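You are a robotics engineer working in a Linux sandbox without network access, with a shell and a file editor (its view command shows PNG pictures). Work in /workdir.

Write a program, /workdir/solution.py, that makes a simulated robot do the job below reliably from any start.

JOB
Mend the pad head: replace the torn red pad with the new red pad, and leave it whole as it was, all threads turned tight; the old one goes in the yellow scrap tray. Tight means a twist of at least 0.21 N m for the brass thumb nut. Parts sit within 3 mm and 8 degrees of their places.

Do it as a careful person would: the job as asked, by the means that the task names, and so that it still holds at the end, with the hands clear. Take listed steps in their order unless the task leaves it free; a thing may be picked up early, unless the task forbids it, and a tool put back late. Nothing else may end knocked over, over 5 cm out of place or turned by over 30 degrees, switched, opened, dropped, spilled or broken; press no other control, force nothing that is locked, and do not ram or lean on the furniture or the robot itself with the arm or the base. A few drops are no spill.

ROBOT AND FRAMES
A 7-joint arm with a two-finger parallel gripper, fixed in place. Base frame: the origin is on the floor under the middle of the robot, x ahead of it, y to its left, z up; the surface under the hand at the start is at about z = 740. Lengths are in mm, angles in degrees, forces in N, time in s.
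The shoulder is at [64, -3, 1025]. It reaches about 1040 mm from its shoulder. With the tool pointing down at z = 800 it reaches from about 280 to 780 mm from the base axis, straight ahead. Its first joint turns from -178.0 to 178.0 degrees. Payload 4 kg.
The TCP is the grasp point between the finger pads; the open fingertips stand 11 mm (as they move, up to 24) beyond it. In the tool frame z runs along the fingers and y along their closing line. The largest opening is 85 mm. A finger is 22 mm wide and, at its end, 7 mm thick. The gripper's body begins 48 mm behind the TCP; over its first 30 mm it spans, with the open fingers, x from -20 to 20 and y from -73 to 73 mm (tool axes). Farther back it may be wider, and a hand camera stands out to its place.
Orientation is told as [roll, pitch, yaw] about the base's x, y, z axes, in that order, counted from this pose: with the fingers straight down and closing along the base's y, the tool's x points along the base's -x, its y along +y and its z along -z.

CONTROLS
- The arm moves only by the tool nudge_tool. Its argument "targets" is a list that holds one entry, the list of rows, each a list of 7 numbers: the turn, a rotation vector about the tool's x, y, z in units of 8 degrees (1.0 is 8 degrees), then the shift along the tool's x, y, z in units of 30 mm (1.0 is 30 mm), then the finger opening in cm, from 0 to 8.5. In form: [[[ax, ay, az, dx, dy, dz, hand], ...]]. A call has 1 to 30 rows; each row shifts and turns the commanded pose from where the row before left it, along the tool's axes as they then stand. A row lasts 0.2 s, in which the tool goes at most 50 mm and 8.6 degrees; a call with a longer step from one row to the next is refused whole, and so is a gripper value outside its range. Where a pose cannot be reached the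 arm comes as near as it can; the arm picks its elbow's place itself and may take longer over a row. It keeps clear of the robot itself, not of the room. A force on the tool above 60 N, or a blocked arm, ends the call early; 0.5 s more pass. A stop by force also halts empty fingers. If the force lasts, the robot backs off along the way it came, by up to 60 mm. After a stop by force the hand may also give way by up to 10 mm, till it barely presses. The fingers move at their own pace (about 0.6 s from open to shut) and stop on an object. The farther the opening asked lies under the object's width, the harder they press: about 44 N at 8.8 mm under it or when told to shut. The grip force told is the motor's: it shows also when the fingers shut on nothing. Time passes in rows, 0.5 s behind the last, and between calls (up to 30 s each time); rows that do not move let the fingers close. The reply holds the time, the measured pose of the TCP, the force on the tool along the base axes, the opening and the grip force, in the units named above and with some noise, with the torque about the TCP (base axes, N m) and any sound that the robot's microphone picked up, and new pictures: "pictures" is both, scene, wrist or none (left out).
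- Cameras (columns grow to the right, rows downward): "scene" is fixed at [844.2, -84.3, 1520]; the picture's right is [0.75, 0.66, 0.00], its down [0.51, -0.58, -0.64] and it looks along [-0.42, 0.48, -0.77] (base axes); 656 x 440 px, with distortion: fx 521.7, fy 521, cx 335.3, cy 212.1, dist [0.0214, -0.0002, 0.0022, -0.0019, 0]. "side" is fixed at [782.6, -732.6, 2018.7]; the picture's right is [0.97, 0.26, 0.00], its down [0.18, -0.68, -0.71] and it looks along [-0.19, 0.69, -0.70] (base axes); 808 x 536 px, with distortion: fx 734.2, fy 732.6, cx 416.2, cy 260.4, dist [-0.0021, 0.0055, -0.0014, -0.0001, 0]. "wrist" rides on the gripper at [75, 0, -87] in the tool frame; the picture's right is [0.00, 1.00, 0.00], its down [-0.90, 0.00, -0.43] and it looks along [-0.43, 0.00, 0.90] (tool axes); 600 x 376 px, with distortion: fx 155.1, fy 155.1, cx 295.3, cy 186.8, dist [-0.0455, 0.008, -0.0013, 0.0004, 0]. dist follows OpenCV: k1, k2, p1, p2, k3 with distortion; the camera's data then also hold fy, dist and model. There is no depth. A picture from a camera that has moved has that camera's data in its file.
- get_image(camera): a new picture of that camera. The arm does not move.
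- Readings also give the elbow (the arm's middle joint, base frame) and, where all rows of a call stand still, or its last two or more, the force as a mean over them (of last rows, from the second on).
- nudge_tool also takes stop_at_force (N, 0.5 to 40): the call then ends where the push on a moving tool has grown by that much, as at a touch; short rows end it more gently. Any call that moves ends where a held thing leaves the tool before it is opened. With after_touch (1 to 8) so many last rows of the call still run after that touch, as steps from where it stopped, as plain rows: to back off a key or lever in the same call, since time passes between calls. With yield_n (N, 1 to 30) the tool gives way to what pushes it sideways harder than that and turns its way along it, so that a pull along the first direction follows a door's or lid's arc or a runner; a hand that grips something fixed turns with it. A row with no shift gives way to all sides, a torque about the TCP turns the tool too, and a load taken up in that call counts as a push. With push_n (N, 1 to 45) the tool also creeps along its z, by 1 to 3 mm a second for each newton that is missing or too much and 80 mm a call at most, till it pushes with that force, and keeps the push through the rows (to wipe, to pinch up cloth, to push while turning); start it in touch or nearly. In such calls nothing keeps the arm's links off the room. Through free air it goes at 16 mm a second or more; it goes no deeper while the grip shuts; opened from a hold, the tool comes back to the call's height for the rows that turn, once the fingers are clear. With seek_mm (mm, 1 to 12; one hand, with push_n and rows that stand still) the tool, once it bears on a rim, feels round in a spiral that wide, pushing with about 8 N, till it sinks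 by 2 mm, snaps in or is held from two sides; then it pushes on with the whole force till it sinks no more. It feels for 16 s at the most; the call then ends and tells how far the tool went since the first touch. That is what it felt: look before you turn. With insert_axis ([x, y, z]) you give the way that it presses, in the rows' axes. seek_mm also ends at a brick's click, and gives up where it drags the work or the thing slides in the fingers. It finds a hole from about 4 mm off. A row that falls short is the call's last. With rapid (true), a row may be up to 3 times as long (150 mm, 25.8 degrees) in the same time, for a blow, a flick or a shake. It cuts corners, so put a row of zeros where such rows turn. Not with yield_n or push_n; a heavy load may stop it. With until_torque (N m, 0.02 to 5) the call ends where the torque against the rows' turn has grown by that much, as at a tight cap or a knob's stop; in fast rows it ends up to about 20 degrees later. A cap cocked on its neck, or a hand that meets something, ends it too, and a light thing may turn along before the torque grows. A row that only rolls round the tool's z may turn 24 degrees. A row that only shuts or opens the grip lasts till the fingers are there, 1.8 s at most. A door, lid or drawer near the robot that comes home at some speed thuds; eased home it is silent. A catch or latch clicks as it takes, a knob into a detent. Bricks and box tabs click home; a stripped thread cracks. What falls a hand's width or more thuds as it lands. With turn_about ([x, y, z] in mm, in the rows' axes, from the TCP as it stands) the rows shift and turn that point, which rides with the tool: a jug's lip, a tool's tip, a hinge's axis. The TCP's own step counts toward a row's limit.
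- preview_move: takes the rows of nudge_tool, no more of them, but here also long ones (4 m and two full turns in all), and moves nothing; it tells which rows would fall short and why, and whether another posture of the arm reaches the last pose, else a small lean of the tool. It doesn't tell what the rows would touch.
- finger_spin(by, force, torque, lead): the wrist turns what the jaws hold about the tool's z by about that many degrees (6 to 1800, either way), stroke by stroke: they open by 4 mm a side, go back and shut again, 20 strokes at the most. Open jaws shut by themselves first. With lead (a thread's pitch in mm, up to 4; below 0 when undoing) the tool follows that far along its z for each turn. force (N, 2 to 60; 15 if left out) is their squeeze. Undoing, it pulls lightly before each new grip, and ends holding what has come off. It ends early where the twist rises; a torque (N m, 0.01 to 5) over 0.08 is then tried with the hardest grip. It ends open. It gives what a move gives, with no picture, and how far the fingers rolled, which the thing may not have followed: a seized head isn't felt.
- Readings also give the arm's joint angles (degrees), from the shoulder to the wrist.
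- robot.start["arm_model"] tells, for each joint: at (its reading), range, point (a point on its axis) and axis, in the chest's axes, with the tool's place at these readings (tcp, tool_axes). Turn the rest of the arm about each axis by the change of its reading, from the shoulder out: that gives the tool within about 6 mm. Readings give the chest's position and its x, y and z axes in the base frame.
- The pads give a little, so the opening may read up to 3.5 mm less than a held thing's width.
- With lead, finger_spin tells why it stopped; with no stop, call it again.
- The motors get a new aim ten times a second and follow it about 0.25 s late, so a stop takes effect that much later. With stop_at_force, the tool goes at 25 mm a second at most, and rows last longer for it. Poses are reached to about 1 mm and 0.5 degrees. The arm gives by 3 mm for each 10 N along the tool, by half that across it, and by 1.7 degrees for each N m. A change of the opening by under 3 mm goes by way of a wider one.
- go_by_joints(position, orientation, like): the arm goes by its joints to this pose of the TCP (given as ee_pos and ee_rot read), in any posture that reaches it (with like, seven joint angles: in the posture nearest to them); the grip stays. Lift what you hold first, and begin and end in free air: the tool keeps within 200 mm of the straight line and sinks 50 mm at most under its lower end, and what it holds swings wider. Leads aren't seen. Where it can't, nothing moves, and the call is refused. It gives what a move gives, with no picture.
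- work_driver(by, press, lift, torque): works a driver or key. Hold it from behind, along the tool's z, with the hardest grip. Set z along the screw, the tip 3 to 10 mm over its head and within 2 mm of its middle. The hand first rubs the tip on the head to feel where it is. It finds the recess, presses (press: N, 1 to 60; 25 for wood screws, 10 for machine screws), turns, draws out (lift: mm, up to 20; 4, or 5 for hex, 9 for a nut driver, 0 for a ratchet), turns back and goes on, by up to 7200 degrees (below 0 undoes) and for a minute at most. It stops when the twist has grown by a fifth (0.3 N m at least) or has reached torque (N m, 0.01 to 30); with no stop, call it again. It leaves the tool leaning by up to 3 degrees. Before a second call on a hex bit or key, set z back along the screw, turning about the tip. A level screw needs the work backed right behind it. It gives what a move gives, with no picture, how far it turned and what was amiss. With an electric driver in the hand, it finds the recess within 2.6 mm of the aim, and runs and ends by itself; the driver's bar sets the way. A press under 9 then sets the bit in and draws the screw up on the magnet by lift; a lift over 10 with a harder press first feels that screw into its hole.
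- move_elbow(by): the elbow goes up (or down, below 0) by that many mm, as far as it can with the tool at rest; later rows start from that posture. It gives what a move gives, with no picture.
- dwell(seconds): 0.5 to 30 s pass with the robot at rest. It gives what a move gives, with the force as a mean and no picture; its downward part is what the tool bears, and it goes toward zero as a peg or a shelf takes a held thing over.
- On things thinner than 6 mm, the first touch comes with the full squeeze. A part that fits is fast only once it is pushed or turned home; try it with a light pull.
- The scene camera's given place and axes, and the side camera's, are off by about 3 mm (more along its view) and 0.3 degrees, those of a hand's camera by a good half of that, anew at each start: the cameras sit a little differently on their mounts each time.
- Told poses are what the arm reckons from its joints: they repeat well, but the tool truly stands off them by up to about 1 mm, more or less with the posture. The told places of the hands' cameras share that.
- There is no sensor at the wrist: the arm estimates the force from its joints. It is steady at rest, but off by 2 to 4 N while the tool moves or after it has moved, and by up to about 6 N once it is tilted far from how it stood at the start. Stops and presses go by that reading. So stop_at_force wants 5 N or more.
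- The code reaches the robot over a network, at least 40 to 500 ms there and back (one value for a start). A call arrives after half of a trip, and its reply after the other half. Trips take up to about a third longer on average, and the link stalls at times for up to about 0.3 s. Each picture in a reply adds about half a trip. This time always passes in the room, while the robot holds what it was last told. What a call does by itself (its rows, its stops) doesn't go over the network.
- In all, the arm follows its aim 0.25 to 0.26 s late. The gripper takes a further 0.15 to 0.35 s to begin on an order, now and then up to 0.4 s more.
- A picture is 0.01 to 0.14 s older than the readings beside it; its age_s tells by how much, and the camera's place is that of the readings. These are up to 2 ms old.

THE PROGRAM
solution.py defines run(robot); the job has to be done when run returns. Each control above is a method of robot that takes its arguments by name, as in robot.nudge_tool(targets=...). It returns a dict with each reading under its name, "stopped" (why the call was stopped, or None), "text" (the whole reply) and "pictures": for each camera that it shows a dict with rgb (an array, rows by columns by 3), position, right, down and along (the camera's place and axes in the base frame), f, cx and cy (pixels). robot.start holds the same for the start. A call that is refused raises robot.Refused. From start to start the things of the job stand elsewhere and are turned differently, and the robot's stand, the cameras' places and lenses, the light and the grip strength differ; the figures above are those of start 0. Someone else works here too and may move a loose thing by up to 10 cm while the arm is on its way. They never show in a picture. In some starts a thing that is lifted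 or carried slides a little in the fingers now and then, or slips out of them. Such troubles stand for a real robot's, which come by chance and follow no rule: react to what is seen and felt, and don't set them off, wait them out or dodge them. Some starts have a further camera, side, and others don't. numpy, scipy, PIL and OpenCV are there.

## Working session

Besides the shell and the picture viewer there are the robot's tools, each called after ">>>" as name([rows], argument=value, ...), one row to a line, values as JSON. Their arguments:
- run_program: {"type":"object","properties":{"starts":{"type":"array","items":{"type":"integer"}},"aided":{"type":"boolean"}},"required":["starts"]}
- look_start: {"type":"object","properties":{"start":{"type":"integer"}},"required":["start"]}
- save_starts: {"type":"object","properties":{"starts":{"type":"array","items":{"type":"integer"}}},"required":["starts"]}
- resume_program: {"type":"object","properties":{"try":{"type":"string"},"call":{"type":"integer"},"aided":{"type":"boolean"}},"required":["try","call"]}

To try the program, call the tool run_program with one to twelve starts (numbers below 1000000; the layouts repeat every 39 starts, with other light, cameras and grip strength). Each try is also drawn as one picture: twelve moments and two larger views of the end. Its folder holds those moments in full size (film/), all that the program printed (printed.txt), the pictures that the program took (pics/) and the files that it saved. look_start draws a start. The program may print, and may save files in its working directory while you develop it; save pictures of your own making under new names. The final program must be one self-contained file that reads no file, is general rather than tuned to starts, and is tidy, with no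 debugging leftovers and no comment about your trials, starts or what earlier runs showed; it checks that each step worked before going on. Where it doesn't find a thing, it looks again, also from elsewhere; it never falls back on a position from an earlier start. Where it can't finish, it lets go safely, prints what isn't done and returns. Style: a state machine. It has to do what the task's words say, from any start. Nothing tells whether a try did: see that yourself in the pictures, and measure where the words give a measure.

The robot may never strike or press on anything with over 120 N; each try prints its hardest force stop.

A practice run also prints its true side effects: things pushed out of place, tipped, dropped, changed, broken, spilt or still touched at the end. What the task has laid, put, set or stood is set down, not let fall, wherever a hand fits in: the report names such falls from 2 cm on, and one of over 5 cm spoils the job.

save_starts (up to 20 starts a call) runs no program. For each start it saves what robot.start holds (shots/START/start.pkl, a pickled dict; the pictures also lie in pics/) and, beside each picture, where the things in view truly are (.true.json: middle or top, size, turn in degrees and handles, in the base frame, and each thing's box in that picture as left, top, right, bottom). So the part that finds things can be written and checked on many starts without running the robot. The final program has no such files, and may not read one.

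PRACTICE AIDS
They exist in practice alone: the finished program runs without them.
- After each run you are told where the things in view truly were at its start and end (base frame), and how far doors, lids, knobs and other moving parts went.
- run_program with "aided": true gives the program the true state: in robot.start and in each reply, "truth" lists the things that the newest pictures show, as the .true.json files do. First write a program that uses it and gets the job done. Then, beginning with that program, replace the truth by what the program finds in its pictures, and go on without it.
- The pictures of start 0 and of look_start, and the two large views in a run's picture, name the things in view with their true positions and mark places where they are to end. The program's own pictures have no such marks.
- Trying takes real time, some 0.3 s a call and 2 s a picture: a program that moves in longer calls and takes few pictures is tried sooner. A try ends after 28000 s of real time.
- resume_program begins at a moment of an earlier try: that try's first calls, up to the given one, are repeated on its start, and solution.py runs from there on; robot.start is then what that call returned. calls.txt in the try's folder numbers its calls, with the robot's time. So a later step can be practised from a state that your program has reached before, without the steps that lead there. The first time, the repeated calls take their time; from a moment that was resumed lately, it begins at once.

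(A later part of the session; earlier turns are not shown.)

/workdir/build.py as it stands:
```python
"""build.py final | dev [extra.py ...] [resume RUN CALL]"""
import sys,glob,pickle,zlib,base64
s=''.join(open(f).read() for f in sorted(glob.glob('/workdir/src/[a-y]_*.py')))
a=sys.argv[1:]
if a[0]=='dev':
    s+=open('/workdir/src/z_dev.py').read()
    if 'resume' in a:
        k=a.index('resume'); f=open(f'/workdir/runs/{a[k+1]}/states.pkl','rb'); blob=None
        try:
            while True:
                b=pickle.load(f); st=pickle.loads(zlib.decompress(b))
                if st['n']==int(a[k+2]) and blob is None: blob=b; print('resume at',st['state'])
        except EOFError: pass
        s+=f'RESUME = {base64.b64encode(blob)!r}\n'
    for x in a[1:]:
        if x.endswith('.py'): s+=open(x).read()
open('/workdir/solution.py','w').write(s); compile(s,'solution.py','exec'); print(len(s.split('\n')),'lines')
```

```bash
cd /workdir; cat src/e_bench.py; cat src/z_dev.py; cat dev/drop.py
```

```text
# ---------------------------------------------------------------- planning on the bench

@dataclass
class Grasp:
    """The hand's pose in a part's frame, and how wide the fingers stand on their way there."""
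    grip: Grip
    offset: np.ndarray
    opening: float


def grasp_offset(grip, spin=0.0, pitch=0.0, along=0.0):
    """The hand's pose in a part's frame; a pitched hand goes no deeper with its fingers' corners."""
    slope = np.sin(np.radians(pitch))
    height = grip.tips[0] + 11 * abs(slope) if abs(pitch) <= 90 else grip.tips[1] - 11 * abs(slope)
    return frame(x=along, yaw=spin) @ frame(x=-6 * slope, z=height, pitch=pitch) @ frame(z=finger_reach(grip.width))


class Bench:
    """What stands where on the table, and the grasps, ways and places that this leaves free."""

    CELL, EXTENT = 4.0, 1100.0
    LOOSE_HEIGHT, HEADROOM, STEEPEST_HAND = 41.0, 7.0, 53.0

    def __init__(self, arm):
        self.arm = arm
        self.table = TABLE_GUESS
        self.things = []
        self.head = None
        self.random = np.random.default_rng(0)
        self.corner = arm.shoulder[:2] - self.EXTENT
        self.room = np.zeros((int(2 * self.EXTENT / self.CELL),) * 2, np.float32)

    def add(self, name, shape, pose):
        self.things.append(Thing(name, shape, pose))
        return self.things[-1]

    def others(self, thing=None):
        return [other for other in self.things if other not in (thing, self.arm.load)]

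    def finder(self, shape, views, thing=None):
        return Finder(shape, views, self.others(thing), self.table)

    def lies_flat(self, pose):
        return tilt_of(pose) < 6 and abs(pose[2, 3] - self.table) < 2.5

    def set_table(self, height):
        for thing in self.things:
            thing.pose = thing.seat = raised(thing.pose, height - self.table)
        self.table = height

    def cells(self, points):
        return (points[..., :2] - self.corner) / self.CELL

    def map_free_room(self, views):
        """Notes for each place on the table how far the bare green reaches round it."""
        x, y = np.meshgrid(*(low + self.CELL * np.arange(len(self.room)) for low in self.corner))
        points = np.stack([x, y, np.full_like(x, self.table)], -1)
        bare = np.uint8(np.any([sample(np.float32(view.classes == GREEN), view.project(points)) > 0.9
                                for view in views], axis=0))
        self.room = cv2.distanceTransform(cv2.medianBlur(bare, 3), cv2.DIST_L2, 5) * self.CELL

    def gap(self, points, ignoring=None):
        return min((thing.gap_to(points) for thing in self.others(ignoring)), default=np.inf)

    def hand_gap(self, pose, opening, ignoring=None):
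        """The room between the hand and the things; none where it would come near the table."""
        skin = hand_skin(round(opening))
        points = place(pose, skin)
        heights = points[:, 2] - self.table - 0.07 * np.maximum(skin[:, 2], 0)
        return self.gap(points, ignoring) if heights.min() > 0.5 else -1.0

    def workable(self, pose, openings, ignoring=None):
        """The least room that the hand has at a pose and over it, or -1 if it can't get there."""
        above = pose @ frame(z=35)
        if tilt_of(pose) > self.STEEPEST_HAND or not all(map(self.arm.reaches, (pose, above, raised(above, 25)))):
            return -1.0
        return min([self.hand_gap(pose, opening, ignoring) for opening in openings]
                   + [self.hand_gap(above, max(openings), ignoring)])

    def relief(self):
        """For each place on the table, the height of what stands on it or close by."""
        tops = np.zeros_like(self.room)
        bodies = [place(thing.pose, body) for thing in self.others() for body in thing.shape.bodies]
        for body in sorted(bodies, key=lambda body: body[:, 2].max()):
            hull = cv2.convexHull(np.int32(self.cells(body).round()))
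            cv2.fillConvexPoly(tops, hull, float(body[:, 2].max() - self.table))
        return cv2.dilate(tops, cv2.getStructuringElement(cv2.MORPH_ELLIPSE, (5, 5)))

    def route(self, goal):
        """Poses along a way to the goal, straight or bowed, that stays low but clear of all things,
        of loose ones wherever they are, and keeps a load over the bare table where it can."""
        arm, relief = self.arm, self.relief()
        load = place(arm.hold, arm.load.skin) if arm.load else np.empty((0, 3))
        skin = np.vstack([hand_skin(round(arm.opening)), load])
        stride = 20 if arm.load else 30
        length = distance(arm.aim, goal) + 1
        aside = frame(yaw=bearing((goal - arm.aim)[:3, 3]))[:3, 1]
        options = []
        for bow in (0, 35, -35, 70, -70, 110, -110):
            poses = np.array([arm.aim] + arm.line(arm.aim, goal, stride * length / (length + 2 * abs(bow))))
            poses[:, :3, 3] += np.outer(bow * np.sin(np.linspace(0, np.pi, len(poses))), aside)
            points = place(poses, skin)
            tops = np.maximum(sample(relief, self.cells(points)), self.LOOSE_HEIGHT)
            lifts = np.maximum(self.table + tops + self.HEADROOM - points[..., 2], 0).max(1)
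            poses[:, 2, 3] = maximum_filter1d(poses[:, 2, 3] + lifts, 3)
            corners = [arm.aim, poses[0], *poses, poses[-1], goal, goal]
            steps = np.diff(np.array(corners)[:, :3, 3], axis=0)
            cost = np.linalg.norm(steps * (1, 1, 3), axis=1).sum()
            cost += 500 * sum(not arm.reaches(pose) for pose in poses)
            if arm.load:
                under = self.cells(place(poses, load))
                cost += 60 * ((sample(relief, under) > 0) | (sample(self.room, under) < 15)).any(1).sum()
            options.append((cost, corners))
        corners = min(options, key=lambda option: option[0])[1]
        return [pose for start, end in zip(corners, corners[1:]) for pose in arm.line(start, end, 1.3 * stride)]

    def viewpoint(self, target, height, along, across, yaw=0):
        """A pose to look from, drawn toward the robot till it is clear and within reach."""
        pose = frame(*target[:2], self.table + height, yaw_of(self.head.pose) + yaw) @ frame(along, across)
        for _ in range(40):
            if self.arm.reaches(raised(pose, 15)) and self.hand_gap(pose, self.arm.opening) > 12:
                break
            outward = (pose[:3, 3] - self.arm.shoulder) * (1, 1, 0)
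            radius = np.linalg.norm(outward)
            pose = shifted(pose, outward / radius * (-10 if radius > 420 else 10) + (0, 0, 3))
        return pose

    def best_grasp(self, part, whim=0.0):
        """The most upright and central grasp that leaves the hand room; `whim` varies the choice."""
        options = []
        for rank, grip in enumerate(part.shape.grips):
            for spin, pitch, along in itertools.product(grip.spins, range(-170, 181, 10), grip.alongs):
                offset = grasp_offset(grip, spin, pitch, along)
                pose = part.pose @ offset
                if tilt_of(pose) < self.STEEPEST_HAND:
                    cost = (0.7 * abs(pitch) + 0.01 * pitch ** 2 + 0.012 * tilt_of(pose) ** 2 + 0.6 * abs(along)
                            + abs(self.arm.roll_at(pose) - self.arm.roll_at(self.head.pose)) / 60
                            + 25 * rank + whim * self.random.random())
                    options += [(cost - spare, Grasp(grip, offset, grip.width + spare)) for spare in (18, 10)]
        best, least = None, np.inf
        for cost, grasp in sorted(options, key=lambda option: option[0]):
            if cost >= least:
                break
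            pose, skin = part.pose @ grasp.offset, hand_skin(round(grasp.opening))
            room = min(self.workable(pose, (grasp.grip.width, grasp.opening), part),
                       part.gap_to(place(pose, skin[skin[:, 2] > 45])))
            cost += 7 * max(5 - room, 0)
            if room > 0 and cost < least:
                best, least = grasp, cost
        if best is None:
            raise Setback(f"the hand finds no room to take the {part.name}")
        return best

    def bare_places(self, part, attitude, facing):
        """Poses for a part, tilted as in `attitude`, on the bare table; the nearest come first."""
        near = (part.pose if part.spot is None else part.spot)[:2, 3]
        booked = [thing for thing in self.others(part) if thing.spot is not None]
        centres = place(self.head.pose, np.pad(spots_round(np.zeros(2), 400, 10), ((0, 0), (0, 1))))[:, :2]
        options = []
        for turn in range(-135, 181, 45):
            pose = frame(z=self.table - place(attitude, part.skin)[:, 2].min(), yaw=facing + turn) @ attitude
            room = sample(self.room, self.cells(centres[:, None] + place(pose, part.skin)[:, :2])).min(1)
            costs = (np.linalg.norm(centres - near, axis=1) + 6 * np.maximum(34 - room, 0)
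                     + 40 * (turn != 0) + 20 * (turn % 90 != 0))
            options += [(cost, pose, centre) for cost, centre in zip(costs[room > 14], centres[room > 14])]
        options.sort(key=lambda option: option[0])
        for _, pose, centre in options[:600] + options[600::13]:
            pose = shifted(pose, (*centre, 0))
            skin = place(pose, part.skin)
            if all(thing.gap_to(skin, thing.spot) > 28 for thing in booked) and self.gap(skin, part) > 26:
                yield pose

    def find_spot(self, part, hold):
        """Where a part, held so, can be put by as upright as may be, and be taken up again to right it further.

        A part that is held very much aslant may be set on its edge, from where it rights itself.
        """
        grip, hand = part.shape.grips[0], inverse(hold)
        openings = (grip.width + 18,)
        facing = yaw_of(self.head.pose) + (yaw_of(hold) if part.shape.symmetry > 2 else 0)
        spin = bearing(hand[:3, 1]) + (90 if hand[2, 0] > 0 else -90)
        for rest, tilt in [(0, 0), (0, 10), (0, 20)] + [(rest, rest) for rest in part.shape.rests[1:]]:
            attitude = frame(yaw=spin, pitch=-tilt) @ frame(yaw=-spin)
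            if tilt_of(attitude @ hand) > self.STEEPEST_HAND:
                continue
            regrasps = ([grasp_offset(grip, spin, rest - 42), grasp_offset(grip, spin + 180, 50 - rest)]
                        if rest else [grasp_offset(grip), grasp_offset(grip, 180)])
            for pose in self.bare_places(part, attitude, facing):
                if (self.workable(raised(pose @ hand, 3), openings, part) > 6
                        and any(self.workable(pose @ offset, openings, part) > 6 for offset in regrasps)):
                    return pose
        raise Setback(f"there is no free place for the {part.name}")

    def find_tray_place(self, tray, part, hold):
        """Where to set a part down in the tray; the hand leans outward if it must, to reach."""
        outward = frame(yaw=bearing(tray.pose[:3, 3] - self.arm.shoulder))
        facing = yaw_of(self.head.pose) + yaw_of(hold)
        options = itertools.product((0, -14, 14, -28, 28), (0, -13, 13), range(-165, 180, 15), range(0, 41, 5))
        for x, y, turn, lean in sorted(options, key=lambda o: np.hypot(o[0], o[1]) + abs(o[2]) / 8 + 4 * o[3]):
            pose = outward @ frame(pitch=-lean) @ inverse(outward) @ frame(yaw=facing + turn)
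            pose[:3, 3] = place(tray.pose, [(x, y, TRAY_FLOOR - place(pose, part.skin)[:, 2].min())])[0]
            if (tray.gap_to(place(pose, part.skin)) > 8
                    and self.workable(pose @ inverse(hold), (self.arm.width + 14,)) > 5):
                return pose
        raise Setback("the hand can't get into the tray")


# ================= development logging (not part of the final file)
import pickle, time, traceback, base64, zlib
np.set_printoptions(precision=2, suppress=True, linewidth=250)
_LOG = []
_QUIET = []
def log(*a):
    with open('log.txt', 'a') as f: print(*a, file=f)
def six(p): return np.r_[p[:3, 3], Rotation.from_matrix(p[:3, :3]).as_euler('ZYX', degrees=True)]
_STD = ('time_s','ee_pos','ee_rot','ft_force','wrist_torque','width','grip_force','joint angles','elbow','chest position','chest axes','mean force','truth')
class Spy:
    def __init__(s, robot, n=0): s.r = robot; s.start = robot.start; s.Refused = robot.Refused; s.n = n; s.truth = []; s.last = []
    def __getattr__(s, name):
        def call(**kw):
            try: rep = getattr(s.r, name)(**kw)
            except Exception as e:
                s.n += 1; log(f'  #{s.n} {name} REFUSED {e}'); raise
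            s.n += 1
            ex = ' | '.join(l for l in rep['text'].split('\n') if not l.startswith('joints allow') and l.split(':')[0] not in _STD)[:260]
            k = {a: b for a, b in kw.items() if a != 'targets'}
            if 'ee_pos' in rep:
                j = rep['joint angles']
                log(f"  #{s.n} {name[:5]}{len(kw['targets'][0]) if 'targets' in kw else ''} {k or ''} t{rep['time_s']} p{rep['ee_pos']} r{rep['ee_rot']} F{rep.get('mean force', rep['ft_force'])} Tz{rep['wrist_torque'][2]} w{rep['width']} g{rep['grip_force']} j3 {j[2]} j7 {j[6]} e{rep['elbow'][2]:.0f} {ex}")
            else: log(f'  #{s.n} {name} {k}')
            for t in rep.get('truth') or []:
                line = f"{t['name']} {t.get('centre', t.get('top'))} yaw {t.get('yaw')} tilt {t.get('tilt')} z {t.get('foot_top_z')}"
                s.last = rep['truth']
                if line not in s.truth: s.truth.append(line); log('      T', line)
            return rep
        return call
_fit = fit_edges
def fit_edges(shape, views, pose, *a, **k):
    out = _fit(shape, views, pose, *a, **k)
    if _QUIET: return out
    name = [n for n, v in globals().items() if v is shape][0]
    log(f'    fit {name} n{len(views)} sup {out[1]:.2f} step {step_between(pose, out[0])} -> {six(out[0])}' + (f' cam {step_between(np.eye(4), out[2])}' if len(a) > 1 else ''))
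    return out
_q = Finder.quality
def _quality(s, pose):
    if _QUIET: return _q(s, pose)
    q = _q(s, pose); log(f'    quality {[n for n, v in globals().items() if v is s.shape][0]} {q:.2f} {six(pose)}'); return q
Finder.quality = _quality
_bg = Bench.best_grasp
def _best(s, part, *a):
    g = _bg(s, part, *a); log(f'    grasp w{g.grip.width} {g.grip.tips} tilt {tilt_of(g.offset):.0f} {six(g.offset)} open {g.opening}'); return g
Bench.best_grasp = _best
_ch = Job.check_hold
def _check(s):
    h = s.arm.hold; _ch(s)
    if s.arm.hold is not h: log(f'    SLID {s.part.name} {step_between(h, s.arm.hold)}')
Job.check_hold = _check
_SHAPES = dict(PAD=PAD, NUT=NUT, PLATE=PLATE, COVER=COVER, HEAD=HEAD, TRAY=TRAY, LEAFLET=LEAFLET,FIXTURE=FIXTURE)
def _dump(job, state):
    things = job.bench.things
    def enc(v):
        if isinstance(v, Thing): return ('T', things.index(v)) if v in things else None
        if isinstance(v, State): return ('S', v.name)
        if isinstance(v, Shape): return ('H', [n for n, x in _SHAPES.items() if x is v][0])
        if isinstance(v, (list, tuple)): return ('L', [enc(x) for x in v])
        return v
    def d(o): return {k: enc(v) for k, v in vars(o).items() if k not in ('robot', 'arm', 'eyes', 'bench', 'reply')}
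    return dict(state=state, n=job.robot.n, job=d(job), arm=d(job.arm), eyes=d(job.eyes), bench=d(job.bench), things=[d(t) for t in things])
def _load(robot, s):
    things = [Thing.__new__(Thing) for _ in s['things']]
    def dec(v):
        if isinstance(v, tuple): return {'T': lambda x: things[x], 'S': lambda x: State[x], 'H': lambda x: _SHAPES[x], 'L': lambda x: [dec(y) for y in x]}[v[0]](v[1])
        return v
    def mk(o, d): vars(o).update({k: dec(v) for k, v in d.items()}); return o
    for t, d in zip(things, s['things']): mk(t, d)
    job, arm, eyes, bench = (mk(c.__new__(c), s[k]) for c, k in ((Job, 'job'), (Arm, 'arm'), (Eyes, 'eyes'), (Bench, 'bench')))
    job.robot = arm.robot = robot; job.arm = eyes.arm = bench.arm = arm; job.eyes = eyes; job.bench = bench; arm.read(robot.start)
    return job
_vi = View.__init__
def _view_init(s, picture, gains): _vi(s, picture, gains); s.source = ({k: v for k, v in picture.items()}, gains)
View.__init__ = _view_init
def _pack(v): return dict(picture=v.source[0], gains=v.source[1], camera=v.camera, hidden=v.hidden)
_pp = Job.pinpoint
def _pinpoint(s, part, views, near):
    _QUIET.append(1); t = time.process_time()
    try: pose, support = _pp(s, part, views, near)
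    finally: _QUIET.clear()
    log(f'    pinpoint {part.name} sup {support:.2f} {six(pose)} tilt {tilt_of(pose):.0f} cpu {time.process_time() - t:.1f}')
    with open(f'pin{s.robot.n:04d}.pkl', 'wb') as fh:
        fh.write(zlib.compress(pickle.dumps(dict(views=[_pack(v) for v in views], near=near, state=_dump(s, 'LOCATE'), truth=s.robot.last, pose=pose, support=support)), 1))
    return pose, support
Job.pinpoint = _pinpoint
def _wrap(name):
    f = getattr(Job, name.lower())
    def g(s):
        part = s.part.name if s.moves else ''
        log(f"== {name} {part} call {s.robot.n} t {s.arm.reply['time_s']} cpu {time.process_time():.0f}")
        with open('states.pkl', 'ab') as fh: pickle.dump(zlib.compress(pickle.dumps(_dump(s, name))), fh)
        if STOP_AT and STOP_AT(s, name): return State.END
        try: return f(s)
        except (Setback, s.robot.Refused) as e:
            log(f'!! {name}: {e}'); _LOG.append(f'{name}#{s.robot.n}'); raise
    setattr(Job, name.lower(), g)
for _s in State:
    if _s is not State.END: _wrap(_s.name)
RESUME = None
STOP_AT = None
def run(robot):
    try:
        if RESUME:
            s = pickle.loads(zlib.decompress(base64.b64decode(RESUME))); _load(Spy(robot, s['n']), s).run(State[s['state']])
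        else: Job(Spy(robot)).run()
    except Exception:
        log(traceback.format_exc()); print(traceback.format_exc()[-700:])
    print(' '.join(_LOG)[:300])
# dev only: let parts go at random while they are carried (once a move at most)
_follow = Arm.follow
_RNG = []; _JOB = []
_ji = Job.__init__
def _job_init(s, robot): _ji(s, robot); _JOB.append(s)
Job.__init__ = _job_init
def _dropping(s, poses, **k):
    if not _RNG: _RNG.append(np.random.default_rng(int(abs(s.pose[0, 3]) * 10) + DROP_SEED))
    r = _RNG[0]
    if s.load and len(poses) > 8 and not k and _JOB[0].tries == 0 and r.random() < DROP_P:
        n = r.integers(1, len(poses) - 2)
        _follow(s, poses[:n]); lost, s.load = s.load, None; keep = s.opening; s.opening = s.width + 16
        _follow(s, poses[n:n + 4]); s.opening = keep; lost.pose = s.pose @ s.hold
        raise Setback(f"the {lost.name} was DROPPED")
    return _follow(s, poses, **k)
Arm.follow = _dropping
DROP_P, DROP_SEED = 0.4, 0
```

```bash
cd /workdir; cat src/f_job.py
```

```text
# ---------------------------------------------------------------- the job

# How far an edge fit may shift and turn a pose.
FLAT, TUMBLED, IN_HAND = (5, 5, 0, 0, 0, 10), (5, 5, 4, 8, 8, 10), (4, 1, 3, 2, 8, 4)
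CAMERA_ERROR = (2, 2, 3, 0.17, 0.17, 0.17)

STROKE, LOOSE_JAWS, TIGHT_TWIST = 286.0, 39.0, 0.38

State = enum.Enum("State", "POSTURE SURVEY MEASURE PLAN NEXT FIND_TORN LOCATE PICK UNSCREW LIFT PARK "
                           "SCRAP FIT SCREW TIGHTEN CHECK RECOVER GIVE_UP RETREAT END")


class Job:
    """The state machine: each state is the method of its name, which gives the next state.

    `moves` lists what is left to do, each entry a part and the state that puts it down.
    """

    MOST_TRIES = 12

    def __init__(self, robot):
        self.robot = robot
        self.arm = Arm(robot)
        self.eyes = Eyes(self.arm)
        self.bench = Bench(self.arm)
        self.tray = self.cover = self.plate = self.new_pad = self.torn_pad = None
        self.nuts, self.pads, self.moves = [], [], None
        self.tries, self.regrips, self.true_hold, self.trouble = 0, 0, False, None

    @property
    def part(self):
        return self.moves[0][0]

    @property
    def destination(self):
        return self.moves[0][1]

    def run(self, state=State.POSTURE):
        while state is not State.END:
            try:
                state = getattr(self, state.name.lower())()
            except (Setback, self.robot.Refused) as trouble:
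                self.trouble = str(trouble)
                self.tries += 1
                state = {State.GIVE_UP: State.RETREAT, State.RETREAT: State.END}.get(
                    state, State.RECOVER if self.tries < self.MOST_TRIES else State.GIVE_UP)
        self.report()

    def report(self):
        goals = {State.PARK: "taken off", State.SCRAP: "put in the tray", State.FIT: "fitted"}
        if self.moves is None:
            print(f"Not done: nothing was taken apart, because {self.trouble}.")
        elif self.moves:
            print(f"Stopped, because {self.trouble}. Not done:",
                  "; ".join(f"{part.name} not {goals[goal]}" for part, goal in self.moves))
        else:
            print("Done: the new pad is in, both nuts are tight, the cover is on, the torn pad is in the tray.")

    # ------------------------------------------------------------ shared steps

    def travel(self, goal, opening=None):
        self.arm.opening = opening or self.arm.opening
        self.arm.follow(self.bench.route(goal))

    def look(self, target, *offsets, height=112):
        """Wrist views of a place; each offset is along and across the hand, and its turn from the head's."""
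        if not self.arm.load:
            self.arm.opening = 85
        views = []
        for offset in offsets:
            self.travel(self.bench.viewpoint(target, height, *offset))
            views.append(self.eyes.wrist())
        return views

    def look_closely(self, pose):
        """Four near views of a part; they differ from try to try."""
        turn = (0, 0, -110, -40, -160)[self.tries % 5]
        return self.look(pose[:3, 3], (10, 0, turn - 80), (115, 0, turn), (60, -70, turn), (0, 0, turn),
                         height=105 + np.clip(pose[2, 3] - self.bench.table, 0, 50) / 2)

    def review(self, views):
        """Finds those loose things again that are seen not to lie where they were."""
        for thing in self.bench.others(self.part):
            if (thing is self.tray or thing.shape.grips) and self.bench.lies_flat(thing.pose):
                finder = self.bench.finder(thing.shape, views, thing)
                before = finder.quality(thing.pose)
                if before < (0.7 if thing is self.tray else -0.1):
                    pose = finder.search(spots_round(thing.pose[:3, 3], 220))
                    if finder.quality(pose) > max(before + 0.2, 0.4):
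                        thing.pose = thing.twin_near(pose, thing.pose)

    def locate_tray(self):
        tray = self.tray
        views = self.eyes.fixed() + self.look(tray.pose[:3, 3], (40, -70), (110, 0))
        self.review(views)
        finder = self.bench.finder(TRAY, views, tray)
        tray.pose = finder.polish(tray.pose[None])
        if finder.quality(tray.pose) < 0.5:
            raise Setback("the scrap tray isn't seen")

    def likely_places(self, part):
        """Where a part was last known, then whatever looks most like it in ever wider views."""
        yield part.pose
        for centre, radius in ((part.pose[:3, 3], 200), (self.bench.head.pose[:3, 3], 600)):
            views = self.look(centre, (50 - radius / 2, -80), (50 + radius / 3, -20), height=220)
            views += self.eyes.fixed()
            self.review(views)
            finder, spots = self.bench.finder(part.shape, views, part), spots_round(centre, radius)
            for _ in range(2):
                guess = max((finder.search(spots, tumbled) for tumbled in (False, True)), key=finder.quality)
                spots = spots[np.linalg.norm(spots - guess[:2, 3], axis=1) > 110]
                yield guess

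    def pinpoint(self, part, views, near):
        """The pose of a part that lies near the given one, and how well its edges and colours bear that out."""
        bench = self.bench
        finder = bench.finder(part.shape, views, part)
        pivot = frame(z=part.height / 2)
        doubles = [thing.pose for thing in bench.others(part) if thing.shape is part.shape]

        def fitted(guess):
            pose, support, _ = fit_edges(part.shape, views, guess, TUMBLED)
            flat = bench.lies_flat(pose)
            if flat:
                pose, support, _ = fit_edges(part.shape, views, levelled(pose, bench.table), FLAT, spans=(3, 1.5))
            if any(distance(pose @ pivot, double @ pivot) < 15 for double in doubles):
                return 0.0, pose, 0.0
            sunk = max(bench.table - 1.5 + min(part.height, 32) / 2 - (pose @ pivot)[2, 3], 0)
            likelihood = 0.05 * (flat - sunk - tilt_of(pose) / 180)
            return support + 0.5 * finder.quality(pose) + likelihood, pose, support

        def best():
            return max(fits, key=lambda fit: fit[0])

        def further_guesses():
            for rest, yaw in itertools.product(part.shape.rests[1:2], range(0, 360, 30)):
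                yield frame(*(best()[1] @ pivot)[:3, 3], yaw, rest) @ inverse(pivot)
            for step in finder.random.normal(size=(16, 6)) * TUMBLED:
                yield best()[1] @ pivot @ motion(step) @ inverse(pivot)

        spots = spots_round(near[:3, 3], 50 + finder.size / 2, 5)
        found = [finder.search(spots, tumbled) for tumbled in (False, True, True)]
        spins = [frame(yaw=spin) for spin in (range(0, 90, 22) if part.shape is PAD else (0,))]
        fits = [fitted(guess) for guess in [near, part.seat] + [pose @ spin for pose in found for spin in spins]]
        if 180 in part.shape.rests:
            fits += [fitted(part.upturned(fit[1])) for fit in fits]
        for guess in further_guesses():
            if best()[2] > 0.92:
                break
            fits.append(fitted(guess))
        score, pose, _ = best()
        if part.shape is COVER and (pose @ pivot)[2, 3] < bench.table + PLATE_TOP:
            lid = shell(LID * (0.94, 0.85, 1), 4)
            pose = max((pose, part.upturned(pose)), key=lambda way_up: dimmest(views, place(way_up, lid)))
        return part.twin_near(pose, part.pose), score

    def check_hold(self):
        """Looks at the held part, and notes how it lies if it has slid in the fingers."""
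        arm, part = self.arm, self.arm.load
        view = self.eyes.wrist(hide_load=False)
        pose, support, _ = fit_edges(part.shape, [view], part.pose, IN_HAND, spans=(3, 2, 1.5))
        if support < 0.6:
            guess = Finder(part.shape, [view], [], self.bench.table).polish(part.pose[None], True)
            fits = [fit_edges(part.shape, [view], start, IN_HAND, spans=(10, 6, 4, 2.5, 1.5))
                    for start in (part.pose, guess)]
            pose = max([(pose, support + 0.1)] + fits, key=lambda fit: fit[1])[0]
        points = np.vstack([np.zeros((1, 3)), match_edges(view, part.shape, part.pose, 1)[0]])
        moved = view.project(place(pose, points)) - view.project(place(part.pose, points))
        if np.percentile(np.linalg.norm(moved, axis=1), 70) > 1.0:
            arm.hold, self.true_hold = inverse(arm.pose) @ pose, False

    def take(self, part, grip):
        """Closes the fingers on a part and makes sure that they have it."""
        arm = self.arm
        arm.set_fingers(grip.width - grip.squeeze)
        if arm.reply["grip_force"] < 3 or not -4 < arm.width - grip.width < 3:
            raise Setback(f"the fingers didn't close on the {part.name}")

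    def let_go(self):
        arm, part = self.arm, self.part
        arm.load = None
        arm.set_fingers(max(arm.width, arm.opening) + 14)
        arm.move(arm.aim @ part.standoff(arm.aim), 12)

    def set_down(self, pose):
        """Lowers the held part till it bears, and lets it go. Tells whether it bore where expected."""
        arm = self.arm
        goal = pose @ inverse(arm.hold)
        arm.move(raised(goal, 22))
        if not (arm.feel(raised(goal, 5)) or arm.feel(raised(goal, -15), 6, 1.5)):
            raise Setback(f"nothing bears the {self.part.name}")
        as_expected = abs(arm.pose[2, 3] - goal[2, 3]) < 3
        self.let_go()
        return as_expected

    def must_regrip(self):
        """Whether the held part has to be put by and taken up more squarely first."""
        exacting = self.destination is State.FIT and self.regrips < 6
        return tilt_of(self.arm.hold) > 25 or (exacting and not self.true_hold)

    def is_in_tray(self, part):
        middle = place(inverse(self.tray.pose) @ part.pose, [(0, 0, part.height / 2)])[0]
        return bool((np.abs(middle) < (55, 40, 34)).all())

    def is_threaded(self, part):
        offset = step_between(part.seat, part.pose)
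        return (part.shape is NUT and tilt_of(part.pose) < 20 and np.hypot(*offset[:2]) < 3
                and offset[2] < THREAD_START - PLATE_TOP + 2.5)

    def wound(self, nut, roll):
        """The hand's pose on a nut that sits on its stud, with the last joint at the given angle."""
        pose = raised(nut.seat, nut.pose[2, 3] - nut.seat[2, 3]) @ grasp_offset(NUT.grips[0])
        return pose @ frame(yaw=roll - self.arm.roll_at(pose))

    def finish_move(self):
        self.moves.pop(0)
        return State.NEXT

    # ------------------------------------------------------------ getting to know the bench

    def posture(self):
        """Brings an arm that stands with its shoulder turned backward into its usual posture."""
        arm = self.arm
        if arm.reply["joint angles"][1] < 0:
            swing = arm.swing(arm.pose)
            pose = frame(*arm.shoulder[:2], self.bench.table + 380, swing) @ frame(360, yaw=-90)
            arm.move(shifted(arm.aim, (pose - arm.aim)[:3, 3]))
            arm.read(self.robot.go_by_joints(position=pose[:3, 3].tolist(), orientation=[0, 0, yaw_of(pose)],
                                             like=[swing, 10, 0, 80, 0, 90, 90]))
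            arm.aim = arm.pose
        return State.SURVEY

    def survey(self):
        arm, bench = self.arm, self.bench
        bench.things.clear()
        views = [self.eyes.wrist()] + self.eyes.fixed()

        def find(name, shape, spots, least, **options):
            finder = bench.finder(shape, views)
            pose = finder.search(spots, **options)
            if finder.quality(pose) < least:
                raise Setback(f"the {name} isn't seen")
            return bench.add(name, shape, pose)

        head = bench.head = find("pad head", HEAD, spots_round(arm.shoulder, 900), 0.15)
        head.pose = head.twin_near(head.pose, frame(yaw=arm.swing(head.pose) - 90))
        centre, facing = head.pose[:3, 3], yaw_of(head.pose)
        offsets = sorted([(-220, -100), (130, -100)], key=lambda o: distance(head.pose @ frame(*o), arm.pose))
        views += self.look(centre, *offsets, height=230 + 15 * self.tries)
        self.tray = find("scrap tray", TRAY, spots_round(centre, 550), 0.4)
        leaflet = find("leaflet", LEAFLET, spots_round(centre, 550), -1, yaws=(facing - 60, facing + 60))
        leaflet.pose, support, _ = fit_edges(LEAFLET, views, leaflet.pose, (15, 15, 0, 0, 0, 4),
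                                             spans=(16, 12, 8, 5, 3))
        if bench.finder(LEAFLET, views, leaflet).quality(leaflet.pose) < 0.5:
            bench.things.remove(leaflet)
        self.new_pad = find("new pad", PAD, spots_round(centre, 600), 0.15)
        bench.map_free_room(views)
        return State.MEASURE

    def measure(self):
        """Finds the head's height by touching a nut, then its place and the wrist camera's own
        error from views with the hand turned both ways."""
        arm, bench, head = self.arm, self.bench, self.bench.head
        views = self.look(head.pose[:3, 3], (130, 0), (-85, 0))
        head.pose = fit_edges(HEAD, views, head.pose, (8, 8, 4, 0, 0, 3), spans=(12, 9, 6, 4, 2))[0]
        touch = head.pose @ frame(STUDS[0], 0, PLATE_TOP + 16 + finger_reach(10))
        self.travel(raised(touch, 30), 10)
        arm.settle(raised(touch, 12), 1)
        if not arm.feel(raised(touch, -10), 6, 1.2) or abs(arm.pose[2, 3] - touch[2, 3]) > 8:
            raise Setback("the nut isn't felt where it is seen")
        arm.follow([arm.aim])
        bench.set_table(head.pose[2, 3] + arm.pose[2, 3] - touch[2, 3])
        head.pose = levelled(head.pose, bench.table)
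        arm.move(raised(touch, 30))
        views += self.look(head.pose[:3, 3], (0, 0), (0, -75),
                           (0, 75, 180), (-85, 0, 180), (0, 0, 180), (130, 0, 180), height=98)
        fits = [fit_edges(HEAD, views, head.pose @ frame(x, y), (4, 4, 0, 0, 0, 2), CAMERA_ERROR,
                          spans=(12, 9, 7, 5, 3, 2, 1.5)) for x, y in spots_round(np.zeros(2), 4, 4)]
        head.pose, support, correction = max(fits, key=lambda fit: fit[1])
        if support < 0.6:
            raise Setback("the pad head doesn't look as it should")
        self.eyes.correction = correction
        return State.PLAN

    def plan(self):
        bench, head = self.bench, self.bench.head.pose
        self.cover = bench.add("dust cover", COVER, head @ frame(z=PLATE_TOP))
        self.plate = bench.add("clamp plate", PLATE, head @ frame(z=PLATE_SEAT))
        self.nuts = [bench.add("thumb nut", NUT, head @ frame(x, 0, PLATE_TOP)) for x in STUDS]
        self.pads = [bench.add("pad", PAD, head @ frame(x, 0, PAD_SEAT)) for x in POCKETS]
        bench.head.shape = FIXTURE
        self.torn_pad = self.pads[0]
        self.torn_pad.name = "torn pad"
        for part in (self.plate, self.cover, *self.nuts):
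            part.spot = bench.find_spot(part, inverse(grasp_offset(part.shape.grips[0])))
        layers = [self.cover, *self.nuts, self.plate]
        self.moves = ([(part, State.PARK) for part in layers] + [(self.torn_pad, State.SCRAP)]
                      + [(part, State.FIT) for part in [self.new_pad] + layers[::-1]])
        return State.NEXT

    def next(self):
        self.tries = self.regrips = 0
        if not self.moves:
            return State.RETREAT
        return {self.torn_pad: State.FIND_TORN, self.new_pad: State.LOCATE}.get(self.part, State.PICK)

    def find_torn(self):
        """Sees which pocket of the open head holds the red pad."""
        views = self.look(self.bench.head.pose[:3, 3], (60, 0))
        seats = np.array([pad.seat for pad in self.pads])
        redness = Finder(PAD, views, [], self.bench.table).rate(seats)
        for pad, seat in zip(self.pads, seats[np.argsort(-redness)]):
            pad.pose = pad.seat = seat
        self.new_pad.seat = self.torn_pad.seat
        self.locate_tray()
        return State.PICK

    def locate(self):
        """Looks closely wherever the part may be, till it is seen beyond doubt."""
        part = self.part
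        for guess in self.likely_places(part):
            pose, score = self.pinpoint(part, self.look_closely(guess), guess)
            if score > 0.65 and np.linalg.norm((pose - guess)[:2, 3]) > 45:
                pose, score = self.pinpoint(part, self.look_closely(pose), pose)
            if score > 0.8:
                part.pose = pose
                scrapped = self.destination is State.SCRAP and self.is_in_tray(part)
                return self.finish_move() if scrapped else State.PICK
        self.tries += 2
        raise Setback(f"the {part.name} isn't seen")

    # ------------------------------------------------------------ taking a part up

    def pick(self):
        arm, bench, part = self.arm, self.bench, self.part
        if self.is_threaded(part):
            return State.UNSCREW
        grasp = bench.best_grasp(part, 0 if bench.lies_flat(part.pose) else 6 * self.tries)
        standoff = part.standoff(part.pose @ grasp.offset)
        self.travel(part.pose @ grasp.offset @ standoff, grasp.opening)
        if part.pose is not part.seat and tilt_of(part.pose) < 60:
            pose, support, _ = fit_edges(part.shape, [self.eyes.wrist()], part.pose, FLAT)
            if support < 0.45 or distance(pose, part.pose) > 6:
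                raise Setback(f"the {part.name} isn't where it was")
            part.pose = pose
        goal = part.pose @ grasp.offset
        arm.trim()
        arm.settle(goal @ standoff @ frame(z=-6), 1)
        if arm.feel(goal @ frame(z=2)):
            raise Setback(f"the fingers met something at the {part.name}")
        arm.follow([arm.aim])
        arm.trim()
        arm.move(goal)
        self.take(part, grasp.grip)
        flat = bench.lies_flat(part.pose)
        if flat:
            part.pose = fit_edges(part.shape, [self.eyes.wrist()], part.pose, FLAT, spans=(3, 2, 1.5))[0]
        if part.shape.symmetry > 2:
            part.pose = part.twin_near(part.pose, arm.pose)
        arm.load, arm.hold = part, inverse(arm.pose) @ part.pose
        self.true_hold = flat and grasp.grip is part.shape.grips[0] and np.linalg.norm(grasp.offset[:2, 3]) < 1
        return State.LIFT

    def unscrew(self):
        """Undoes a nut stroke by stroke, till it follows a light pull."""
        arm, nut, grip = self.arm, self.part, NUT.grips[0]
        goal = self.wound(nut, -STROKE / 2)
        self.travel(raised(goal, 28), LOOSE_JAWS + 6)
        arm.trim()
        if arm.feel(raised(goal, 2)):
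            raise Setback("the fingers met something at the nut")
        arm.settle(goal)
        self.take(nut, grip)
        for _ in range(14):
            arm.stroke(grip.width - grip.squeeze, STROKE, LEAD * STROKE / 360)
            rest, height = arm.aim, arm.pose[2, 3]
            nut.pose = arm.pose @ inverse(grasp_offset(grip))
            if nut.pose[2, 3] > self.bench.table + THREAD_START - 2:
                arm.move(raised(rest, 3))
                if arm.pose[2, 3] > height + 1.4:
                    arm.load, arm.hold = nut, inverse(grasp_offset(grip))
                    self.true_hold = False
                    return State.LIFT
                arm.move(rest)
            arm.stroke(LOOSE_JAWS, -STROKE)
        raise Setback("the nut doesn't come off")

    def lift(self):
        arm, part = self.arm, self.part
        if arm.feel(raised(arm.aim, part.shape.entry + 14), 16, 3):
            arm.move(raised(arm.aim, -1))
            self.let_go()
            raise Setback(f"the {part.name} is stuck")
        return State.PARK if self.must_regrip() else self.destination

    # ------------------------------------------------------------ putting a part down

    def park(self):
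        """Puts the held part by on the table, for later or to take it up better."""
        arm, bench, part = self.arm, self.bench, self.part
        self.check_hold()
        for _ in range(3):
            spot = part.spot = bench.find_spot(part, arm.hold)
            self.travel(raised(spot @ inverse(arm.hold), 48))
            self.check_hold()
            self.review([self.eyes.wrist()] + self.eyes.fixed())
            if (bench.gap(place(spot, part.skin)) > 18
                    and bench.hand_gap(raised(spot @ inverse(arm.hold), 5), arm.width + 14) > 3):
                break
        else:
            raise Setback(f"there is no free place for the {part.name}")
        if not self.set_down(spot):
            raise Setback(f"the {part.name} didn't come to rest as expected")
        if tilt_of(spot) < 45:
            part.pose = levelled(part.pose, bench.table)
            if self.destination is State.PARK:
                return self.finish_move()
        self.regrips += 1
        if self.regrips > 12:
            raise Setback(f"the {part.name} can't be taken up squarely")
        return State.PICK

    def scrap(self):
        """Sets the torn pad down in the tray, after a last look at the tray from right above."""
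        arm, bench, part, tray = self.arm, self.bench, self.part, self.tray
        self.review([self.eyes.wrist()] + self.eyes.fixed())
        for _ in range(3):
            self.travel(raised(bench.find_tray_place(tray, part, arm.hold) @ inverse(arm.hold), 44))
            if bench.finder(TRAY, [self.eyes.wrist()], tray).quality(tray.pose) > 0.7:
                break
            self.locate_tray()
        else:
            raise Setback("the scrap tray isn't where it was")
        self.check_hold()
        pose = bench.find_tray_place(tray, part, arm.hold)
        arm.move(raised(pose @ inverse(arm.hold), 44))
        self.set_down(pose)
        finder = bench.finder(PAD, self.look(pose[:3, 3], (0, 0), (90, 0)), part)
        part.pose = finder.polish(levelled(pose, bench.table + TRAY_FLOOR)[None], True)
        if finder.quality(part.pose) < 0.15 or not self.is_in_tray(part):
            raise Setback("the torn pad isn't seen in the tray")
        return self.finish_move()

    def fit(self):
        """Lowers the held part into its place, feeling round for it if it bears on the rim."""
        arm, part = self.arm, self.part
        seat = raised(part.seat, THREAD_START - PLATE_TOP) if part.shape is NUT else part.seat
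        goal = seat @ inverse(arm.hold)
        entry = part.shape.entry
        self.travel(raised(goal, 44 if part in (self.plate, self.cover) else 20))
        self.check_hold()
        if self.must_regrip():
            return State.PARK
        goal = seat @ inverse(arm.hold)
        arm.trim()
        arm.settle(raised(goal, arm.pose[2, 3] - goal[2, 3] - 3), 1)
        if arm.feel(raised(goal, entry + 8)):
            raise Setback(f"the {part.name} met something over its place")

        def is_home():
            arm.follow([arm.aim])
            return arm.pose[2, 3] - goal[2, 3] < 1.4

        for _ in range(2):
            for height in (7, 5, 3.5, 2.5, 2, 1.5):
                arm.move(raised(goal, entry + height))
                if arm.trim() and height < 4:
                    break
            arm.feel(raised(goal, entry - 3), 5, 0.8) or arm.feel(raised(goal, -3), 6, 1.2)
            if not is_home():
                arm.follow([arm.aim] * 3, push_n=8, seek_mm=3)
            if is_home():
                break
        else:
            arm.move(raised(goal, entry + 20), 5)
            raise Setback(f"the {part.name} doesn't go into its place")
        if part.shape is NUT:
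            return State.SCREW
        self.let_go()
        return State.CHECK

    def screw(self):
        """Spins the nut down most of its thread, with a grip that would slip before it does harm."""
        arm, nut, grip = self.arm, self.part, NUT.grips[0]
        arm.load = None
        arm.set_fingers(LOOSE_JAWS)
        travel = THREAD_START - PLATE_TOP
        nut.pose = raised(nut.seat, travel)
        arm.stroke(LOOSE_JAWS, STROKE / 2 - arm.roll_at(arm.aim))
        arm.settle(self.wound(nut, STROKE / 2), 3)
        sink = LEAD * STROKE / 360
        for count in range(int(travel / sink) - 1):
            push = 1.5 if count == 0 else 0.0
            if push:
                self.take(nut, grip)
                arm.move(raised(arm.aim, -push))
            arm.stroke(grip.width - 5.5, -STROKE, -sink)
            arm.stroke(LOOSE_JAWS, STROKE, push)
            nut.pose = raised(nut.pose, -sink)
        return State.TIGHTEN

    def tighten(self):
        arm, nut = self.arm, self.part
        arm.stroke(LOOSE_JAWS, 60 - arm.roll_at(arm.aim))
        for _ in range(4):
            nut.pose = raised(nut.seat, 1.5)
            arm.settle(self.wound(nut, arm.roll_at(arm.aim)), 3)
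            arm.read(self.robot.finger_spin(by=720, force=20, torque=TIGHT_TWIST, lead=LEAD))
            arm.aim, arm.opening = arm.pose, arm.width
            tight = "torque asked" in arm.reply["text"]
            if tight:
                break
        nut.pose = nut.seat
        arm.move(raised(arm.aim, 30), 12)
        if not tight:
            raise Setback("the nut doesn't get tight")
        return State.CHECK

    def check(self):
        """Sees from three sides whether the part sits in its place."""
        part = self.part
        pose, support, _ = fit_edges(part.shape, self.look_closely(part.seat), part.seat, (2, 2, 2, 2, 2, 2),
                                     spans=(4, 2.5, 1.5))
        offset = step_between(part.seat, pose)
        if support < 0.4 or np.linalg.norm(offset[:3]) > 2 or tilt_of(pose) > 3:
            raise Setback(f"the {part.name} doesn't sit in its place")
        part.pose, part.spot = part.seat, None
        return self.finish_move()

    # ------------------------------------------------------------ trouble, and the end

    def recover(self):
        """Backs off; then puts a held part by, looks for a lost one, or surveys from another side."""
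        arm, bench = self.arm, self.bench
        if not arm.load:
            arm.set_fingers(arm.width + 20)
        arm.feel(arm.aim @ frame(z=np.clip(bench.table + 110 - arm.aim[2, 3], 0, 30)), 16)
        if self.moves is not None:
            return State.PARK if arm.load else State.LOCATE
        swing = bearing(self.eyes.middle(bench.table) - arm.shoulder) + 8 * self.tries * (-1) ** self.tries
        self.travel(frame(*arm.shoulder[:2], bench.table + 300, swing) @ frame(420, yaw=-90))
        return State.SURVEY if self.tries < 5 else State.GIVE_UP

    def give_up(self):
        """Sets down whatever is held, on a free place if there is one."""
        arm = self.arm
        if arm.load:
            try:
                self.travel(raised(self.bench.find_spot(arm.load, arm.hold) @ inverse(arm.hold), 30))
            finally:
                arm.feel(raised(arm.aim, self.bench.table - arm.aim[2, 3]), 6, 2)
                self.let_go()
        return State.RETREAT

    def retreat(self):
        arm = self.arm
        arm.feel(raised(arm.aim, 20), 16)
        if self.moves is not None:
            self.travel(self.bench.viewpoint(self.bench.head.pose[:3, 3], 250, 0, -150), 85)
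        return State.END


def run(robot):
    Job(robot).run()
```

```bash
cd /workdir; python3 build.py dev; cat dev/rv.py dev/pins.py dev/ed.py
```

```text
1614 lines
# views of a run by call number: R=Run('011_start60'); R.view(332); R.state(330)
exec(open('/workdir/dev/pins.py').read())
import re,ast
class Run:
    def __init__(s,name):
        s.dir=f'/workdir/runs/{name}'; s.calls={}; k=0; last=None
        names=sorted((f.split('/')[-1][:-4] for f in glob.glob(s.dir+'/pics/*.png') if '/000_' not in f),key=lambda x:int(x.split('_')[0]))
        for l in open(s.dir+'/log.txt'):
            m=re.match(r'  #(\d+) ',l)
            if not m or 'REFUSED' in l: continue
            p=re.search(r' p(\[.*?\]) r(\[.*?\]).* w([-\d.]+) g',l)
            if p:
                r=ast.literal_eval(p[2]); last=dict(pose=frame(*ast.literal_eval(p[1]),r[2],r[1],r[0]),width=float(p[3]))
            c=dict(last or {}); cam=re.search(r"'(?:pictures|camera)': '(\w+)'",l)
            if cam: c['pic']=names[k]; k+=1; c['cam']=cam[1]; assert c['pic'].endswith(cam[1])
            s.calls[int(m[1])]=c
        s.gains={f.split('_')[-1][:-4]:white_balance(cv2.imread(f)[...,::-1]) for f in glob.glob(s.dir+'/pics/000_*.png')}
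        s.states=[]; f=open(s.dir+'/states.pkl','rb')
        try:
            while True: s.states.append(pickle.loads(zlib.decompress(pickle.load(f))))
        except EOFError: pass
        s.start=int(name.split('start')[1])
    def picture(s,n):
        c=s.calls[n]; p=json.load(open(f"{s.dir}/pics/{c['pic']}.json")); p['rgb']=cv2.imread(f"{s.dir}/pics/{c['pic']}.png")[...,::-1].copy(); return p
    def view(s,n):
        c=s.calls[n]; v=View(s.picture(n),s.gains[c['cam']])
        if c['cam']=='wrist': v=v.corrected(s.raw(n)['eyes']['correction'])
        for b in hand_blocks(c['width'])[:7 if c['cam']=='wrist' else 99]: v.hide(place(c['pose'],b))
        v.hand=c['pose']; return v
    def raw(s,n): return [x for x in s.states if x['n']<=n][-1]
    def job(s,n):
        st=s.raw(n); r=R(); r.start=load(s.start%39)[0]; r.Refused=KeyError; j=Job(r); b=j.bench
        j.arm.reply=dict(j.arm.reply); j.arm.reply['joint angles']=[0]*6+[90]
        for t in st['things']:
            th=b.add(t['name'],SH[t['shape'][1]],t['pose']); th.seat,th.spot=t['seat'],t['spot']
        b.table,b.room,b.head=st['bench']['table'],st['bench']['room'],b.things[0]; j.tray=b.things[1]; b.head.shape=FIXTURE
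        if st['job']['moves']: j.moves=[(b.things[m[1][0][1]],State[m[1][1][1]]) for m in st['job']['moves'][1]]
        j.arm.hold=st['arm']['hold']; j.arm.pose=st['arm']['pose']; j.arm.aim=st['arm']['aim']; j.arm.opening=st['arm']['opening']; j.arm.width=st['arm']['width']
        j.arm.load=b.things[st['arm']['load'][1]] if st['arm']['load'] else None
        return j
exec(open('/workdir/dev/lib.py').read())
import zlib
SH=dict(PAD=PAD,NUT=NUT,PLATE=PLATE,COVER=COVER,HEAD=HEAD,TRAY=TRAY,LEAFLET=LEAFLET,FIXTURE=FIXTURE)
NAMES={'thumb nut':'brass thumb nut','torn pad':'torn red pad','new pad':'new red pad','clamp plate':'clamp plate','dust cover':'dust cover'}
class R: pass
def case(f,views=True):
    d=pickle.loads(zlib.decompress(open(f,'rb').read())); s=d['state']; i=int(f.split('start')[1].split('/')[0])
    r=R(); r.start=load(i%39)[0]; r.Refused=KeyError; j=Job(r); b=j.bench
    j.arm.reply=dict(j.arm.reply); j.arm.reply['joint angles']=[0]*6+[90]
    for t in s['things']:
        th=b.add(t['name'],SH[t['shape'][1]],t['pose']); th.seat,th.spot=t['seat'],t['spot']
    b.table,b.room,b.head=s['bench']['table'],s['bench']['room'],b.things[0]; j.tray=b.things[1]; b.head.shape=FIXTURE
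    part=b.things[s['job']['moves'][1][0][1][0][1]]; j.moves=[(part,State[s['job']['moves'][1][0][1][1][1]])]
    V=[]
    for p in d['views'] if views else []:
        v=View(p['picture'],p['gains']); v.camera=p['camera']; v.hidden=p['hidden']; v.classes[v.hidden>0]=UNSEEN; V.append(v)
    T=[t for t in d['truth'] if t['name']==NAMES[part.name]]
    if part.shape is NUT:
        o=[t for t in b.things if t.shape is NUT and t is not part][0]; T=[t for t in T if np.linalg.norm(o.pose[:2,3]-t['centre'][:2])>12]
    c=R(); c.job,c.bench,c.part,c.views,c.near,c.truth,c.pose,c.support=j,b,part,V,d['near'],T[0] if T else None,d['pose'],d['support']
    c.tag=f.split('runs/')[1].replace('_start','/').replace('/pin','#')[:-4]
    return c
def err(c,pose):
    if not c.truth: return 999,0
    return np.linalg.norm(place(pose,[(0,0,c.part.height/2)])[0]-c.truth['centre']),tilt_of(pose)-c.truth['tilt']
def uvz(c): return place(inverse(c.bench.head.pose),[c.truth['centre']])[0].round().astype(int).tolist() if c.truth else None
def files(pat):
    out=[];last=None
    for f in sorted(glob.glob(f'/workdir/runs/{pat}/pin*.pkl')):
        c=case(f,False); k=(c.tag.split('#')[0],c.part.name,str(c.truth and c.truth['centre']),round(np.linalg.norm((c.near-c.pose)[:2,3])/90))
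        if k!=last: out.append(f)
        last=k
    return out
def path(tag,batch='010'):
    s,n=tag.split('#'); return f'/workdir/runs/{batch}_start{s}/pin{int(n):04d}.pkl'
def tiles(c,pose=None,size=125,mm=45,classes=False,which=None):
    out=[]
    for k,v in enumerate(c.views):
        if which and k not in which: continue
        ctr=np.array(c.truth['centre']); d=((ctr-v.camera[:3,3])@v.camera[:3,2]); z=min(size/(155*mm/d),9)
        out.append(crop(draw(v,[] if pose is None else [(c.part.shape,pose)],z,classes),v.project(ctr)*z,size).copy())
    cv2.putText(out[0],c.tag,(3,14),0,.5,(0,255,255),1); return out
def sub(f,a,b,n=1):
    s=open(f).read(); assert s.count(a)>=1,(f,a); open(f,'w').write(s.replace(a,b) if n==0 else s.replace(a,b,n))
def between(f,a,b,new):
    s=open(f).read(); i=s.index(a); j=s.index(b,i); open(f,'w').write(s[:i]+new+s[j:])
A,B,C,D,E,F,Z=['/workdir/src/'+x for x in ('a_geometry.py','b_shapes.py','c_vision.py','d_arm.py','e_bench.py','f_job.py','z_dev.py')]
```

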